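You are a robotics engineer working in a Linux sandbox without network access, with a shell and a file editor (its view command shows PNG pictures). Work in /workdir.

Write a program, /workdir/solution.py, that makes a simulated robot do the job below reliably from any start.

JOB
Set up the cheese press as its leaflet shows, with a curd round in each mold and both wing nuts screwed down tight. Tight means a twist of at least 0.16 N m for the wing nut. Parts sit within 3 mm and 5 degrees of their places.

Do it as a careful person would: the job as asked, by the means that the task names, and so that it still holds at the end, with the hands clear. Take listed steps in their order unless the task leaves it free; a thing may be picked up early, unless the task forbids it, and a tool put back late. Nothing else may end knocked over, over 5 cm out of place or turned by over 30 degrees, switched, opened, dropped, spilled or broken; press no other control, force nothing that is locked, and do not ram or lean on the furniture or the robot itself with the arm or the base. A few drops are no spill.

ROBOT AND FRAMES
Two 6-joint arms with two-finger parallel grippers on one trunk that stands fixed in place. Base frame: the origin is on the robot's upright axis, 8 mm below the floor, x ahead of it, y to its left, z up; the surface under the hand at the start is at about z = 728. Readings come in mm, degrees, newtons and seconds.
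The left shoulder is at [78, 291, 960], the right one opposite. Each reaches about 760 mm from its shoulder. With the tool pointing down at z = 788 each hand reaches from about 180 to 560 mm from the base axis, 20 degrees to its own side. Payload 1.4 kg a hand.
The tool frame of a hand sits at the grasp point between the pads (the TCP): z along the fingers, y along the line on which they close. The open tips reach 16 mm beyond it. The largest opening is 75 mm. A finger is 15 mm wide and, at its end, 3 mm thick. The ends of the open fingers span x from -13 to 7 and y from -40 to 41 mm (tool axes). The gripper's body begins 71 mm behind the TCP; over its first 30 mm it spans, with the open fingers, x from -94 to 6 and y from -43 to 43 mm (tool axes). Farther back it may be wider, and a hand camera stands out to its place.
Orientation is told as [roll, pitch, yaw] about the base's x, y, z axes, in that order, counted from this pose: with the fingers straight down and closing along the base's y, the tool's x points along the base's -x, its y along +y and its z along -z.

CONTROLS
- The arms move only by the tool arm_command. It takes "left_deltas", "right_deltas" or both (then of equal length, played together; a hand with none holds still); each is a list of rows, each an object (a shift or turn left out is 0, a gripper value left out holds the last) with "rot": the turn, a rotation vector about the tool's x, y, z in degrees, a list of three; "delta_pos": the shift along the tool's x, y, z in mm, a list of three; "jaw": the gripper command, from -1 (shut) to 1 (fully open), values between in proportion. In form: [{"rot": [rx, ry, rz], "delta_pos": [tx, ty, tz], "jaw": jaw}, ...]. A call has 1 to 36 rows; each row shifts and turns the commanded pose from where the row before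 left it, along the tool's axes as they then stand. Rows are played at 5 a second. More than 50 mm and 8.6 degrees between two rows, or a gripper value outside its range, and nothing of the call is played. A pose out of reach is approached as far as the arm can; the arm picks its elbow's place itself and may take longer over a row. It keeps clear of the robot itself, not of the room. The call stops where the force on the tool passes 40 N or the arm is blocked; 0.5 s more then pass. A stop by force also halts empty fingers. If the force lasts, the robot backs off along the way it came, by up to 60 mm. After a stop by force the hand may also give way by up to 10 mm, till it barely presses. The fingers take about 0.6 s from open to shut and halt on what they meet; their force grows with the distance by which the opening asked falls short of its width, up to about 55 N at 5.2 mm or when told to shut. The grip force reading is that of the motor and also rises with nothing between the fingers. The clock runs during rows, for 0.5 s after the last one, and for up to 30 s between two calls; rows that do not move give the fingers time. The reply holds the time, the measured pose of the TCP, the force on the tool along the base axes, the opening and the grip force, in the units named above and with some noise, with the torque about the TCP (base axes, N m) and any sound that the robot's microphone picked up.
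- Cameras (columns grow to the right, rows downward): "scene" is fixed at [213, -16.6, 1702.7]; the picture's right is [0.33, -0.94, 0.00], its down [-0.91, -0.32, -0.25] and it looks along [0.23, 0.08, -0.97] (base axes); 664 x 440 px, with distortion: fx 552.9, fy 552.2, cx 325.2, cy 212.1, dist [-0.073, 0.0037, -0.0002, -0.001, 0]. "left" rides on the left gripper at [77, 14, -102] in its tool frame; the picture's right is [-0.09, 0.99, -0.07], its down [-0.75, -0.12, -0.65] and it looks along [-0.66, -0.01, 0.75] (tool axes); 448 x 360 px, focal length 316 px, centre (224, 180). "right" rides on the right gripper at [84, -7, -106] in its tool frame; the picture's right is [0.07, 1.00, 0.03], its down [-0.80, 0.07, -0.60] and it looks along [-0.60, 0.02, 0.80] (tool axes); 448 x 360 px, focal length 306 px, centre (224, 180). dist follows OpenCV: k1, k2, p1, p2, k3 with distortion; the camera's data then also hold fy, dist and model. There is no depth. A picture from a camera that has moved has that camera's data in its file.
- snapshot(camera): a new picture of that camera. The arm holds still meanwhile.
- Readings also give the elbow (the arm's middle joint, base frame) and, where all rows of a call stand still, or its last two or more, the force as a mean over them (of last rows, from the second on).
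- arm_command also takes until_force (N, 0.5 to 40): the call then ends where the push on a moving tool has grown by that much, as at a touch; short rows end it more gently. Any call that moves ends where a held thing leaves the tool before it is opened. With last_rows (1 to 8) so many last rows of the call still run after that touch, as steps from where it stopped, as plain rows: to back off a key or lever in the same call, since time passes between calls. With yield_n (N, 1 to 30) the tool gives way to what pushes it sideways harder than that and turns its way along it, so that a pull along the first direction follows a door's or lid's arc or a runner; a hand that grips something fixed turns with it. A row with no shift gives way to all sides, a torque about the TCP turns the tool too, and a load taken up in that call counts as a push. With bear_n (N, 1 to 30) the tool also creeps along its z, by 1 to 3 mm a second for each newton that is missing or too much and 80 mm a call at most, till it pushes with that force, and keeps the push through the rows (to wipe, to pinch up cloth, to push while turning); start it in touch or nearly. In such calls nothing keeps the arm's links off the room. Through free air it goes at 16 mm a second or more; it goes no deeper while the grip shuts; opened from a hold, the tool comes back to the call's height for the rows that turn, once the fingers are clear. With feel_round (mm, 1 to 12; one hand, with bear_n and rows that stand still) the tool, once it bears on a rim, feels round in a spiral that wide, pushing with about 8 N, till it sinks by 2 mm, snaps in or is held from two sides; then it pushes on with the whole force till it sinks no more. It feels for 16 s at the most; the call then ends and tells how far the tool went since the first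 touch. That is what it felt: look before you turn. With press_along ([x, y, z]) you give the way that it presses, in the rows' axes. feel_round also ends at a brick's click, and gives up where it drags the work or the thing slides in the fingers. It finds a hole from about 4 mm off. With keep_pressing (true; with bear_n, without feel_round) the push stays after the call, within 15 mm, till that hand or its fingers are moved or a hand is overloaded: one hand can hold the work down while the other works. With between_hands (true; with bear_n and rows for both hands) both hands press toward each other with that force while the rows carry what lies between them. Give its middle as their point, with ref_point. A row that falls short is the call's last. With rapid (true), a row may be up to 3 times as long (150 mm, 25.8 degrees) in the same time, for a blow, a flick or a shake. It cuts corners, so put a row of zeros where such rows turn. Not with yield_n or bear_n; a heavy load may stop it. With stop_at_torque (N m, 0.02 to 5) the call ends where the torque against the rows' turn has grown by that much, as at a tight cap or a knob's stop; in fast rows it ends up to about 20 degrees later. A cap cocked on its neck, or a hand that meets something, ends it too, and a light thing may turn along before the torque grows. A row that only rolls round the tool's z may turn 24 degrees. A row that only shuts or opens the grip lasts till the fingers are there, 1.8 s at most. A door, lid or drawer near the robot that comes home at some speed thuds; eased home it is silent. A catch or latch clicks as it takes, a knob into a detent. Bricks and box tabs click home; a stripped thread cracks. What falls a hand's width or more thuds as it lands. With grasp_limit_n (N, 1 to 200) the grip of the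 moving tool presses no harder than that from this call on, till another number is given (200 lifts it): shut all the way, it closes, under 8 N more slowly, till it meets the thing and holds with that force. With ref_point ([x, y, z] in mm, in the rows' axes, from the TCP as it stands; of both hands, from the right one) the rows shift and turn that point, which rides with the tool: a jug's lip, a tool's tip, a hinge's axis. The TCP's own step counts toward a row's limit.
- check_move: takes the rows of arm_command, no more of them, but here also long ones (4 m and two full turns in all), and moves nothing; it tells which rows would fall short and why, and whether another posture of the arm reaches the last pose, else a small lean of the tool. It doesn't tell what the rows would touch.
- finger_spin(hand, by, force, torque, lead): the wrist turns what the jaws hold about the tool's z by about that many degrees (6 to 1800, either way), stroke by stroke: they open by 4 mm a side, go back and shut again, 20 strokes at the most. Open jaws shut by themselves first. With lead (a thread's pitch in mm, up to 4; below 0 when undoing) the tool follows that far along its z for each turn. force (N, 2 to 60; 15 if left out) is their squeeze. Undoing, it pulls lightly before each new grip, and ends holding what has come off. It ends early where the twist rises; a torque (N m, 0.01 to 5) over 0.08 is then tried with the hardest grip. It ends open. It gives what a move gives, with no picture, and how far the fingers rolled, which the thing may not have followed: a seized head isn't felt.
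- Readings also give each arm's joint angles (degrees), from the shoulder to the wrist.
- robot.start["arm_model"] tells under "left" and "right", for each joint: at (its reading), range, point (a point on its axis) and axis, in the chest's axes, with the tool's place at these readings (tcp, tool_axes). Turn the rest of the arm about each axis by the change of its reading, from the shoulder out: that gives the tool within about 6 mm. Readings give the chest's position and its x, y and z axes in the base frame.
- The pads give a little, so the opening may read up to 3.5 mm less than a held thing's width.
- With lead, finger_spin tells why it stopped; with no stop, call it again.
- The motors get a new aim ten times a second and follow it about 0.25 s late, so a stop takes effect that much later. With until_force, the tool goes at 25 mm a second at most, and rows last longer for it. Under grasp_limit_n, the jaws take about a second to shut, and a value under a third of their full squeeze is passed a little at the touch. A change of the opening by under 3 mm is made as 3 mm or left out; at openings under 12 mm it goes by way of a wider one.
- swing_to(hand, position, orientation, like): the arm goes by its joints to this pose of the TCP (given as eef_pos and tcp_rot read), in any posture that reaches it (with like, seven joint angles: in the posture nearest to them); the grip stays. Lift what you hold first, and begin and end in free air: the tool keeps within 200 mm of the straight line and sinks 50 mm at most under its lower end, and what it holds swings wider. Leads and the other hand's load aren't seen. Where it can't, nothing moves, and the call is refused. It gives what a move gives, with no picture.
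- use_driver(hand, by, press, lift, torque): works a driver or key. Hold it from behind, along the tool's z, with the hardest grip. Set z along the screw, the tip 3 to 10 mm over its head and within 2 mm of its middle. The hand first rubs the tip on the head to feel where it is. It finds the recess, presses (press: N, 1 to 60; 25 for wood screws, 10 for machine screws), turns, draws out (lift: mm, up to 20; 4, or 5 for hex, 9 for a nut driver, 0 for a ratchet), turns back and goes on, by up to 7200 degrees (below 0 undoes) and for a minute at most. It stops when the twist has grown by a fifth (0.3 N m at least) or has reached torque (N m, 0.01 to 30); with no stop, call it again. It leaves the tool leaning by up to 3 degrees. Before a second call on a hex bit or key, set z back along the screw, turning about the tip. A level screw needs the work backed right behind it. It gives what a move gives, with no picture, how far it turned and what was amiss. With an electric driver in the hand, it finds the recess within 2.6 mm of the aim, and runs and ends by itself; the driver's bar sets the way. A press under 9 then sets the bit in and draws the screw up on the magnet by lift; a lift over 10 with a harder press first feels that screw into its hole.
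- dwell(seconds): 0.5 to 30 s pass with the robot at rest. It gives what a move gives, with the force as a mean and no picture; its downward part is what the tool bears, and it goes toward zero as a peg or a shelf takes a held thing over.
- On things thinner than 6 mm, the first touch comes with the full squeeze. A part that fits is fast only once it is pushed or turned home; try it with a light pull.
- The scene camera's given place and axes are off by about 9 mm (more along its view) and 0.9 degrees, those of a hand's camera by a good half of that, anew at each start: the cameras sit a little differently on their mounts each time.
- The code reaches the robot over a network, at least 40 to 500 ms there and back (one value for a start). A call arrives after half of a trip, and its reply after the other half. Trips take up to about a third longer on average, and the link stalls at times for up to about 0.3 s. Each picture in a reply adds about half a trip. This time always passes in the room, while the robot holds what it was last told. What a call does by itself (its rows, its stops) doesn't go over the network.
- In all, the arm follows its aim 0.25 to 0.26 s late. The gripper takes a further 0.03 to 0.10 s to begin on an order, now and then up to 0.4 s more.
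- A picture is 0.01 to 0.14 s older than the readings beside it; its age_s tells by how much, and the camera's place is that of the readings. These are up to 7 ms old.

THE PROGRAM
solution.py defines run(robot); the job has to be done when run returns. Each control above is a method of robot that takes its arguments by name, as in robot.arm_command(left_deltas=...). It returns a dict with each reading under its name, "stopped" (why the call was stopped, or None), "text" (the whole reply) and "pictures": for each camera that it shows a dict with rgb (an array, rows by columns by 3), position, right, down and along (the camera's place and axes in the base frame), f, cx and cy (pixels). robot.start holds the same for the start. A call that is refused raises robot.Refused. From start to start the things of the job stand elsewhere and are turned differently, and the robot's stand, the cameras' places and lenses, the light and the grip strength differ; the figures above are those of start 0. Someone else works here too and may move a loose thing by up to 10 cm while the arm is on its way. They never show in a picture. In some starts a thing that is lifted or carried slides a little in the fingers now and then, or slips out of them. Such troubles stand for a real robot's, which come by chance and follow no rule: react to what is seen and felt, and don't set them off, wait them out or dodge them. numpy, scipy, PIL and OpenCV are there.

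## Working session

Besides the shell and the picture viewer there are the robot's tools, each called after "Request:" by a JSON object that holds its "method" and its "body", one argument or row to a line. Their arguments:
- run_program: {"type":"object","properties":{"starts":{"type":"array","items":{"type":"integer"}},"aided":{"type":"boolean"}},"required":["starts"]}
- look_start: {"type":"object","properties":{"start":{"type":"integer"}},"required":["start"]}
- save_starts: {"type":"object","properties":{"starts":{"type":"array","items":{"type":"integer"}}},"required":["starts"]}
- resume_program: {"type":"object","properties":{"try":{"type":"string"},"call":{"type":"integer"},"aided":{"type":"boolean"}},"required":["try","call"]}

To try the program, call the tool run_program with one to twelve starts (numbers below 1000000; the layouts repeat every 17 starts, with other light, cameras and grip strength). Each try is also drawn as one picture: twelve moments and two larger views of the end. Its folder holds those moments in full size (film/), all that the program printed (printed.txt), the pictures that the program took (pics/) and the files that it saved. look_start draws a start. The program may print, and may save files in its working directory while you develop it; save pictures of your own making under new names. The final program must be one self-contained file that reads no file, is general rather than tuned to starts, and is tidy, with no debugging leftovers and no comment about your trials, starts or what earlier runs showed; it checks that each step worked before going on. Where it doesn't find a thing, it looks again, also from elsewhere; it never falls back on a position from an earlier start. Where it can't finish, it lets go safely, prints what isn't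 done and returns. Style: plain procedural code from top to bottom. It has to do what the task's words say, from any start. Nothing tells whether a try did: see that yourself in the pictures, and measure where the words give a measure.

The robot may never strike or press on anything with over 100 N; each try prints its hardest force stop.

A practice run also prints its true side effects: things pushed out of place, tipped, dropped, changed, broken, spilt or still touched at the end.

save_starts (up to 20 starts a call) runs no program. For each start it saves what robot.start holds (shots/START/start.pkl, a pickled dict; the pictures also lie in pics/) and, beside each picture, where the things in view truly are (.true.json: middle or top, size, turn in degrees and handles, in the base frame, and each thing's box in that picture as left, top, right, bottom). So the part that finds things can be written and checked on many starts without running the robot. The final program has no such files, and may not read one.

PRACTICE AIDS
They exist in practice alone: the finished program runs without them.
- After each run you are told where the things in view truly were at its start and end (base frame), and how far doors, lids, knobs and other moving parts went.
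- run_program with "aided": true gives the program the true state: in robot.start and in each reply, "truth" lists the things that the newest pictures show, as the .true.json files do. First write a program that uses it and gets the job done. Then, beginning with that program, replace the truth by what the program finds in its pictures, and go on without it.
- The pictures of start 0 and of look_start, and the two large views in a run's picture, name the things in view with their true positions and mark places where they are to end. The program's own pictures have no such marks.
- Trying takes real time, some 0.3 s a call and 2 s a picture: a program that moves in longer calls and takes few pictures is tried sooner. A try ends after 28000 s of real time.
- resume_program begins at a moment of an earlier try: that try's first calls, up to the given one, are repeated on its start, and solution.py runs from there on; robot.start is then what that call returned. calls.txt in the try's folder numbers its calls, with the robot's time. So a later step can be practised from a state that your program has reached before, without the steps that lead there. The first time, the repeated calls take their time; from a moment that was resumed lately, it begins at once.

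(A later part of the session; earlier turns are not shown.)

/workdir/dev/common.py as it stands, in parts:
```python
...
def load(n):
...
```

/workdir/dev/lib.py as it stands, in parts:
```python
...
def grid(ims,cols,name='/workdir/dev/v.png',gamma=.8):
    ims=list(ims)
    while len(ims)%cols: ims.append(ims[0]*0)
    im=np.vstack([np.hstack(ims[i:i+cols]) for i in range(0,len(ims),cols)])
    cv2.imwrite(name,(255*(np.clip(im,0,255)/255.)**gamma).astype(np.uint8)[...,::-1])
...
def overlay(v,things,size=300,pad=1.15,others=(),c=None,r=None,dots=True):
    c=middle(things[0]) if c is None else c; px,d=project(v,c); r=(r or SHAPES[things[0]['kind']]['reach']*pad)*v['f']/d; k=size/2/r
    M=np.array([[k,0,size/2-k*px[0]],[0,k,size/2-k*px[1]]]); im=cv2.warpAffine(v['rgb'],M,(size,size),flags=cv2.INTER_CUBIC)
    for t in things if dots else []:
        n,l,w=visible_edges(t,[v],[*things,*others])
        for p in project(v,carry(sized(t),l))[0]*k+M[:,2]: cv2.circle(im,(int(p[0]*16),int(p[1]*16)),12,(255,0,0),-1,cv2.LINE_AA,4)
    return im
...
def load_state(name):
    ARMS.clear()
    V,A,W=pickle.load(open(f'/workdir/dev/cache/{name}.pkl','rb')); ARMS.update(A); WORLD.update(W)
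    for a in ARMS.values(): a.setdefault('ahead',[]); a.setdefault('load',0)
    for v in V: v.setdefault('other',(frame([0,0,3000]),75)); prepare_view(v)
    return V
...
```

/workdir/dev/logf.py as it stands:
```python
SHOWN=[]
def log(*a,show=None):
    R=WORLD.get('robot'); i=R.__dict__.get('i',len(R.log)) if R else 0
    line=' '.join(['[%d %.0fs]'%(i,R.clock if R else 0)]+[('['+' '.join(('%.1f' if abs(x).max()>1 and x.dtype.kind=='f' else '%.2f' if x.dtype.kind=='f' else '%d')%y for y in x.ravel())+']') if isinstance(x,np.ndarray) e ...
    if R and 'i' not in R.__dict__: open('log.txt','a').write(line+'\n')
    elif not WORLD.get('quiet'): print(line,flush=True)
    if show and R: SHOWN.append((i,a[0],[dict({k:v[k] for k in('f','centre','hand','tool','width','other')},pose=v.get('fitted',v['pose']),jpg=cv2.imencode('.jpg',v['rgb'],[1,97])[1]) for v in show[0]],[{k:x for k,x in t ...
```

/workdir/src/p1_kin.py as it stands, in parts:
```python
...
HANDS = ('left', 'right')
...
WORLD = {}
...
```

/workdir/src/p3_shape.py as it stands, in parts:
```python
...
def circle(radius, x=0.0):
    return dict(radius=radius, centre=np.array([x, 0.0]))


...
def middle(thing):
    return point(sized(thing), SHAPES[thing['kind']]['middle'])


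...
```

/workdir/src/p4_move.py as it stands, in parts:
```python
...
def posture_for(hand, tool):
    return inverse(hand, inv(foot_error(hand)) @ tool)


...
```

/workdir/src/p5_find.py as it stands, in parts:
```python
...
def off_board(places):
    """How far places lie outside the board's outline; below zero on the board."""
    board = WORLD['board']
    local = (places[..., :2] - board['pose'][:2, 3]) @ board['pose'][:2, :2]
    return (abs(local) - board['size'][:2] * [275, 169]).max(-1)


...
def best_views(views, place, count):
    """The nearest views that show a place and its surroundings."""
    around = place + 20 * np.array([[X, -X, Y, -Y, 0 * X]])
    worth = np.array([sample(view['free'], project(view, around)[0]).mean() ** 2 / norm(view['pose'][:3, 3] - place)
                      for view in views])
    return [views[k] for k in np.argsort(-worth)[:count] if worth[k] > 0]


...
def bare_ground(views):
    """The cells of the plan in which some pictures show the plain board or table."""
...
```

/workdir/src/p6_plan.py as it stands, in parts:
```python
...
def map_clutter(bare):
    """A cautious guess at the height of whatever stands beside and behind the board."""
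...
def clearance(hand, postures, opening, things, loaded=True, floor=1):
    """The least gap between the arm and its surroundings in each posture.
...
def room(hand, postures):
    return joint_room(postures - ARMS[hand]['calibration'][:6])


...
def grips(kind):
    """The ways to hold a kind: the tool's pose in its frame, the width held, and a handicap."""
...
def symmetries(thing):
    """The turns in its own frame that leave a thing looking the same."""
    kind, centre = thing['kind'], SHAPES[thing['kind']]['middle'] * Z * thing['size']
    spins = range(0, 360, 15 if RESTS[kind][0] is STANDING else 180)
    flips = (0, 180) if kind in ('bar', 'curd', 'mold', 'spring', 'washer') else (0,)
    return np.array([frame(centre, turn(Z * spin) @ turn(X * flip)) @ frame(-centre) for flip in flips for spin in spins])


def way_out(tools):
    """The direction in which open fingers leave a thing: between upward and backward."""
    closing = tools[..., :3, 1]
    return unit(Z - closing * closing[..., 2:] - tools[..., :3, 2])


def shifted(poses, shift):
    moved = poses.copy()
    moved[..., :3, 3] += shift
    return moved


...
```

View /workdir/dev/v.png

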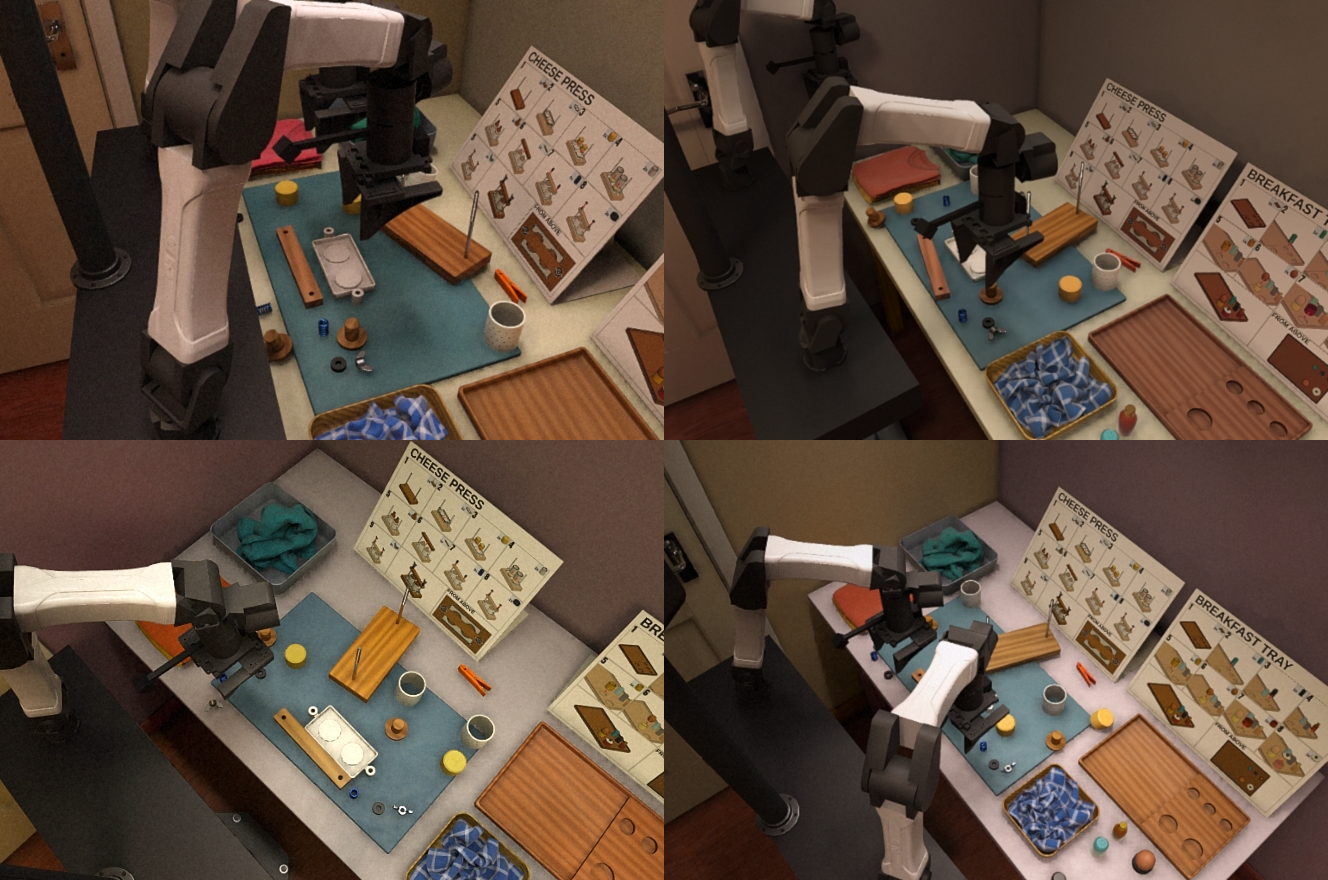

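```bash
cd /workdir/dev; cat > t18.py <<'E'
from lib import *
import warnings; warnings.simplefilter('ignore')
V=load_state(f'd{sys.argv[1]}'); map_clutter(bare_ground(V)); T=WORLD['things']
th=min(T,key=lambda t:norm(middle(t)[:2]-[float(sys.argv[2]),float(sys.argv[3])]))
print(th['kind'],middle(th),'axis',th['pose'][:3,2],'x',th['pose'][:3,0],'off',off_board(middle(th)),'board z',WORLD['board']['pose'][2,3],th['worth'],th['scores'])
for h in HANDS:
  for things in (T,[th]):
    holds,widths,_=grips(th['kind']); tools=(th['pose']@symmetries(th))@holds[:,None]; R=[]
    for i in range(len(holds)):
        P=posture_for(h,tools[i]); ok=(room(h,P)>0)&(tools[i,:,2,2]<-.1)
        if ok.any():
            g=clearance(h,P[ok],min(widths[i]+14,75),things,False,4); k=g.argmax(); t=tools[i][ok][k]
            Q=posture_for(h,np.array([shifted(t,b*way_out(t)) for b in (15,45)]))
            R.append((round(g[k],1),i,t[:3,2],t[:3,0],clearance(h,np.nan_to_num(Q),min(widths[i]+14,75),things,False,4),room(h,Q)))
    print(h,len(things),len(R)); [print('  ',*r) for r in sorted(R,key=lambda r:-r[0])[:2]]
grid([overlay(v,[th],300,r=40,dots=d) for d in (0,1) for v in best_views(V,middle(th),4)],len(best_views(V,middle(th),4)))
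E
python t18.py 111 660 10; python t18.py 109 724 68; python t18.py 105 181 -24; python t18.py 105 171 233
```

```text
nut [660.17  10.02 730.64] axis [-0.97 -0.23  0.02] x [ 0.23 -0.97 -0.02] off -8.754565202612298 board z 722.2024790377218 0.4493589421987611 [0.52 0.43 0.45 0.46 0.48 0.41 0.42 0.4  0.5  0.47]
left 15 7
   -18.6 38 [ 0.78  0.19 -0.59] [-0.58 -0.12 -0.81] [-5.25 10.  ] [5.21 9.51]
   -32.0 37 [ 0.83  0.2  -0.52] [-0.51 -0.1  -0.86] [-18.96  -0.33] [11.27 14.75]
left 1 7
   -18.6 38 [ 0.78  0.19 -0.59] [-0.58 -0.12 -0.81] [-5.25 33.16] [5.21 9.51]
   -32.0 37 [ 0.83  0.2  -0.52] [-0.51 -0.1  -0.86] [-18.96  28.68] [11.27 14.75]
right 15 8
   -4.9 39 [ 0.73  0.18 -0.66] [-0.64 -0.14 -0.75] [ 6.21 21.22] [11.89 15.88]
   -18.0 38 [ 0.78  0.19 -0.59] [-0.58 -0.12 -0.81] [-4.59  7.86] [17.2  20.89]
right 1 8
   -4.9 39 [ 0.73  0.18 -0.66] [-0.64 -0.14 -0.75] [ 8.69 33.29] [11.89 15.88]
   -18.0 38 [ 0.78  0.19 -0.59] [-0.58 -0.12 -0.81] [-4.59 33.16] [17.2  20.89]
curd [724.62  68.04 743.22] axis [0.99 0.15 0.07] x [-0.15  0.99  0.03] off 45.70762743375775 board z 732.8754872112077 0.48439743866622553 [0.43 0.46 0.51 0.46 0.45 0.51 0.51 0.46 0.47 0.45]
left 15 24
   -18.0 39 [ 0.76 -0.55 -0.36] [-0.65 -0.65 -0.39] [-17.79 -18.18] [16.05 21.85]
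   -20.3 38 [ 0.84 -0.18 -0.51] [-0.54 -0.45 -0.72] [-25.47 -16.99] [16.88 22.04]
left 1 24
   6.8 39 [ 0.73 -0.26 -0.63] [-0.67 -0.41 -0.62] [ 8.29 24.52] [ 7.09 13.61]
   -11.5 16 [ 0.75 -0.42 -0.51] [-0.66 -0.54 -0.52] [-1.71 19.89] [12.41 18.51]
right 15 1
   -41.8 36 [ 0.91  0.39 -0.17] [-0.39  0.63 -0.67] [-34.61 -25.13] [ 9.37 18.69]
right 1 1
   -41.8 36 [ 0.91  0.39 -0.17] [-0.39  0.63 -0.67] [-34.61 -20.26] [ 9.37 18.69]
spring [182.19 -24.81 725.87] axis [ 0.99  0.1  -0.03] x [-0.1   1.    0.02] off 24.751437894870094 board z 729.3374889072128 0.5253368917817631 [0.52 0.62 0.46 0.57 0.53 0.  ]
left 15 44
   -2.9 45 [-0.37 -0.02 -0.93] [-0.92 -0.1   0.37] [11.24 22.56] [35.41 33.02]
   -3.1 27 [-0.37 -0.02 -0.93] [-0.92 -0.1   0.37] [11.24 27.03] [34.94 32.41]
left 1 44
   -1.0 28 [-0.53 -0.04 -0.85] [-0.84 -0.09  0.53] [11.09 31.57] [29.28 23.9 ]
   -2.9 45 [-0.37 -0.02 -0.93] [-0.92 -0.1   0.37] [11.24 22.56] [35.41 33.02]
right 15 44
   -10.1 45 [-0.37 -0.02 -0.93] [-0.92 -0.1   0.37] [ 4.66 22.68] [39.39 34.39]
   -10.3 27 [-0.37 -0.02 -0.93] [-0.92 -0.1   0.37] [ 4.44 27.19] [38.81 33.72]
right 1 44
   -1.0 28 [-0.53 -0.04 -0.85] [-0.84 -0.09  0.53] [11.09 31.59] [28.71 23.25]
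   -3.7 5 [-0.53 -0.04 -0.85] [-0.84 -0.09  0.53] [ 9.6  30.41] [29.65 24.2 ]
washer [171.84 233.37 721.91] axis [-0.02  0.13  0.99] x [1.   0.   0.01] off 24.433240903526126 board z 729.3374889072128 0.5770107935614283 [0.58 0.53 0.55 0.64 0.57]
left 15 21
   -6.0 17 [-0.39  0.29 -0.87] [-0.59  0.65  0.48] [6.21 6.89] [43.88 36.98]
   -8.4 15 [-0.28 -0.42 -0.86] [-0.65 -0.58  0.49] [-22.46   0.27] [29.54 30.74]
left 1 21
   -4.7 17 [-0.48  0.18 -0.86] [-0.72  0.48  0.5 ] [ 9.86 15.77] [42.35 35.58]
   -8.4 15 [-0.28 -0.42 -0.86] [-0.65 -0.58  0.49] [-22.46   0.27] [29.54 30.74]
right 15 15
   -6.0 17 [-0.39  0.29 -0.87] [-0.59  0.65  0.48] [2.3  3.05] [6.25 7.34]
   -7.1 16 [-0.34  0.24 -0.91] [-0.62  0.67  0.41] [-0.88  0.57] [5.77 6.66]
right 1 15
   -6.0 17 [-0.39  0.29 -0.87] [-0.59  0.65  0.48] [2.3  3.05] [6.25 7.34]
   -7.1 16 [-0.34  0.24 -0.91] [-0.62  0.67  0.41] [-0.88  0.57] [5.77 6.66]
```

View /workdir/dev/v.png

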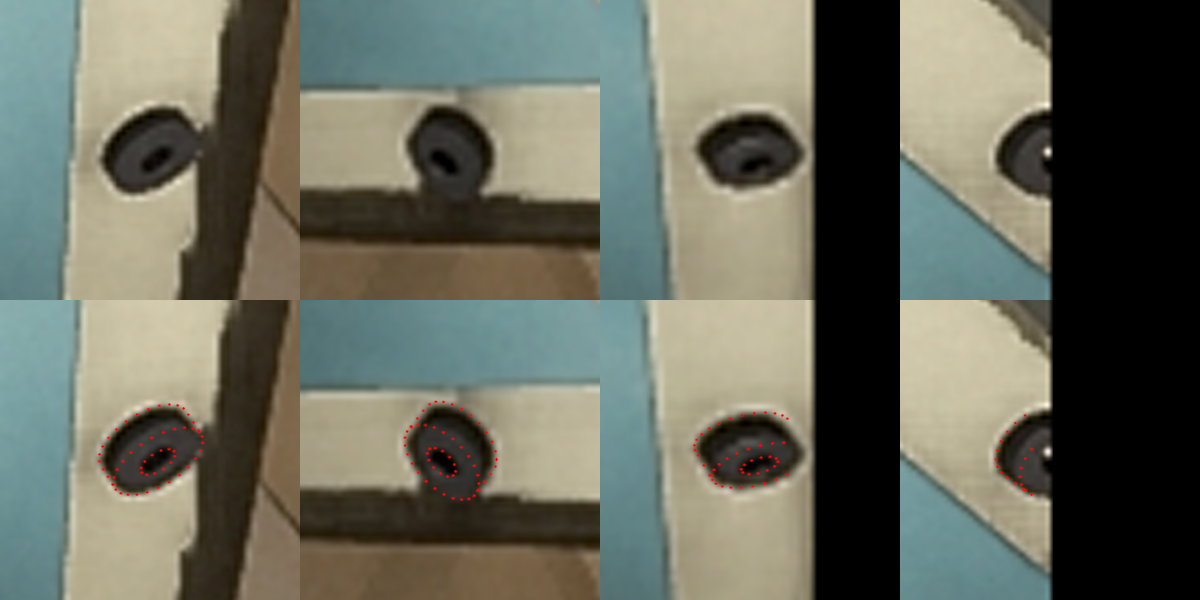

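```bash
cd /workdir; grep -il "check_move" dev/x*.py; for r in runs/0{08,09,11,12}*; do echo "## $r"; cut -c1-260 $r/printed.txt | head -14; done; python - <<'E'
import cv2,glob,numpy as np,json
ims=[]
for n in (3,9,5,14):
    im=cv2.imread(f'/workdir/shots/{n}/pics/000_scene.png'); im=(255*(im/255.)**.55).astype(np.uint8); j=json.load(open(f'/workdir/shots/{n}/pics/000_scene.json'))
    R=np.array([j['right'],j['down'],j['along']]); p=np.array(j['position'])
    K=np.array([[j['f'],0,j['cx']],[0,j.get('fy',j['f']),j['cy']],[0,0,1]])
    for z,c in ((865,(0,0,255)),(794,(0,255,0))):
        P=np.array([[170,y,z] for y in range(-400,401,25)],float)
        uv=cv2.projectPoints((P-p)@R.T,np.zeros(3),np.zeros(3),K,np.array(j.get('dist',[0]*5),float))[0][:,0]
        for q in uv: cv2.circle(im,(int(q[0]),int(q[1])),2,c,-1)
    ims.append(im)
cv2.imwrite('/workdir/dev/v.png',np.vstack([np.hstack(ims[:2]),np.hstack(ims[2:])]))
E
```

```text
dev/x3.py
dev/x6.py
## runs/008_start15
skip (400, 100, 975) [-28.44322928  39.87703502 -38.15268891  -1.72434611  -0.
  18.44322928]
skip (400, 100, 975) [-28.44322928  39.87703502 -38.15268891  -1.72434611  -0.
  18.44322928]
## runs/009_start15
[-33.68  24.63 -10.92 -13.71  -0.     3.68]
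edge 1 [0.32 1.23 0.27 0.38 0.5  0.48] [-1.5, 0.2, 0.6]
edge -1 [-0.18 -1.47 -0.71 -0.5  -0.2  -0.42] [-0.3, -0.5, -1.3]
edge 1 [0.36 1.22 0.14 0.77 0.52 0.48] [-1.1, 0.2, 1.2]
edge -1 [-0.02 -1.09 -0.93 -0.6  -0.62 -0.51] [0.1, 0.8, -1.0]
edge 1 [0.2  0.83 0.49 0.6  0.59 0.58] [0.0, -0.4, 1.3]
edge -1 [-0.28 -1.07 -1.14 -0.22 -0.4  -0.62] [-0.5, -0.6, -1.4]
sag [ 0.07 -0.06 -0.32  0.07  0.06 -0.  ] fr [0.23 1.15 0.61 0.51 0.47 0.52]
park [ 0.    0.    0.16 -0.04  0.    0.  ] [336.0, 115.5, 949.6]
tiny [ 0.01  0.    0.15 -0.05  0.01 -0.  ] [336.1, 115.5, 949.6] [0.0, 0.0, -0.4]
tiny [ 0.09  0.    0.16 -0.04 -0.    0.  ] [336.3, 115.9, 949.6] [-0.8, 1.0, -0.9]
tiny [ 0.06 -0.    0.16 -0.04 -0.02  0.01] [336.1, 115.7, 949.6] [-1.7, 0.5, -1.3]
tiny [ 0.06 -0.    0.16 -0.04 -0.02  0.01] [336.1, 115.7, 949.6] [-1.5, 2.0, -0.5]
tiny [ 0.06 -0.    0.16 -0.04 -0.02  0.01] [336.1, 115.7, 949.6] [-1.6, 0.2, -0.6]
## runs/011_start105
(0, 0, 735) 0 0 left hand would fall short: row 2, 3, 4, 5, 6, 7, 8, 9, 10, 11, 12, 13, 14, 15, 16, 17, 18, 19, 20, 21, 22, 23, 24, 25, 26, 27, 28, 29, 30, 31, 32 (row 2: the arm would meet the robot's body; short by 8.0 mm and 0.0 degrees; no cl
(0, 0, 735) -90 0 left hand would fall short: row 7, 8, 9, 10, 11, 12, 13, 14, 15, 16, 17, 18, 19, 20, 21, 22, 23, 24, 25, 26, 27, 28, 29, 30, 31, 32 (row 7: the arm would meet the robot's body; short by 6.0 mm and 0.0 degrees; no clear posture rea
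(0, 0, 830) 0 0 left hand would fall short: row 15, 16, 17, 18, 19, 20, 21, 22, 23, 24, 25, 26, 27, 28, 29, 30, 31, 32 (row 15: the arm would meet the robot's body; short by 6.0 mm and 0.0 degrees; no clear posture reaches the last pose from here
(0, 0, 830) -90 0 left hand would fall short: row 9, 10, 11, 12, 13, 14, 15, 16, 17, 18, 19, 20, 21, 22, 23, 24, 25, 26, 27, 28, 29, 30, 31, 32 (row 9: the arm would meet the robot's body; short by 8.0 mm and 0.0 degrees; no clear posture reaches t
(0, 150, 735) 0 0 left hand would fall short: row 2, 3, 4, 5, 6, 7, 8, 9, 10, 11, 12, 13, 14, 15, 16, 17, 18, 19, 20, 21, 22, 23, 24, 25, 26, 27, 28, 29, 30, 31, 32 (row 2: the arm would meet the robot's body; short by 12.0 mm and 0.0 degrees; no c
(0, 150, 735) -90 0 left hand would fall short: row 7, 8, 9, 10, 11, 12, 13, 14, 15, 16, 17, 18, 19, 20, 21, 22, 23, 24, 25, 26, 27, 28, 29, 30, 31, 32 (row 7: the arm would meet the robot's body; short by 6.0 mm and 0.0 degrees; no clear posture rea
(0, 150, 830) 0 0 left hand would fall short: row 15, 16, 17, 18, 19, 20, 21, 22, 23, 24, 25, 26, 27, 28, 29, 30, 31, 32 (row 15: the arm would meet the robot's body; short by 6.0 mm and 0.0 degrees; no clear posture reaches the last pose from here
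(0, 150, 830) -90 0 left hand would fall short: row 9, 10, 11, 12, 13, 14, 15, 16, 17, 18, 19, 20, 21, 22, 23, 24, 25, 26, 27, 28, 29, 30, 31, 32 (row 9: the arm would meet the robot's body; short by 8.0 mm and 0.0 degrees; no clear posture reaches t
(0, 300, 735) 0 0 left hand would fall short: row 2, 3, 4, 5, 6, 7, 8, 9, 10, 11, 12, 13, 14, 15, 16, 17, 18, 19, 20, 21, 22, 23, 24, 25, 26, 27, 28, 29, 30, 31, 32 (row 2: the arm would meet the robot's body; short by 6.0 mm and 0.0 degrees; no cl
(0, 300, 735) -90 0 left hand would fall short: row 7, 8, 9, 10, 11, 12, 13, 14, 15, 16, 17, 18, 19, 20, 21, 22, 23, 24, 25, 26, 27, 28, 29, 30, 31, 32 (row 7: the arm would meet the robot's body; short by 6.0 mm and 0.0 degrees; no clear posture rea
(0, 300, 830) 0 0 left hand would fall short: row 7, 8, 9, 10, 11, 12, 13, 14, 15, 16, 17, 18, 19, 20, 21, 22, 23, 24, 25, 26, 27, 28, 29, 30, 31, 32 (row 7: the arm would meet the robot's body; short by 7.0 mm and 0.0 degrees; no clear posture rea
(0, 300, 830) -90 0 left hand would fall short: row 9, 10, 11, 12, 13, 14, 15, 16, 17, 18, 19, 20, 21, 22, 23, 24, 25, 26, 27, 28, 29, 30, 31, 32 (row 9: the arm would meet the robot's body; short by 8.0 mm and 0.0 degrees; no clear posture reaches t
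(0, 400, 735) 0 0 left hand would fall short: row 2, 3, 4, 5, 6, 7, 8, 9, 10, 11, 12, 13, 14, 15, 16, 17, 18, 19, 20, 21, 22, 23, 24, 25, 26, 27, 28, 29, 30, 31, 32 (row 2: the arm would meet the robot's body; short by 10.0 mm and 0.0 degrees; no c
(0, 400, 735) -90 0 left hand would fall short: row 7, 8, 9, 10, 11, 12, 13, 14, 15, 16, 17, 18, 19, 20, 21, 22, 23, 24, 25, 26, 27, 28, 29, 30, 31, 32 (row 7: the arm would meet the robot's body; short by 6.0 mm and 0.0 degrees; no clear posture rea
## runs/012_start105
[230 150 640] 0 60 free
[230 150 680] 0 60 (array([116., 150., 680.]), "robot's body")
[230 150 700] 0 60 (array([116., 150., 700.]), "robot's body")
[230 150 720] 0 60 (array([116., 150., 720.]), "robot's body")
[230 150 740] 0 60 (array([ 93., 150., 740.]), "robot's body")
[230 150 760] 0 60 (array([120., 150., 760.]), "robot's body")
[230 150 780] 0 60 (array([156., 150., 780.]), "robot's body")
[230 150 800] 0 60 (array([182., 150., 800.]), "robot's body")
[230 150 820] 0 60 (array([182., 150., 820.]), "robot's body")
[230 150 840] 0 60 (array([236., 150., 840.]), 'he shoulder)')
[230 150 860] 0 60 (array([239., 150., 860.]), 'he shoulder)')
[140 150 930] -60 0 (array([140., 150., 876.]), "robot's body")
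[100 150 930] -60 0 (array([100., 150., 887.]), "robot's body")
[300 150 735] 0 0 (array([267., 150., 735.]), "robot's body")
```

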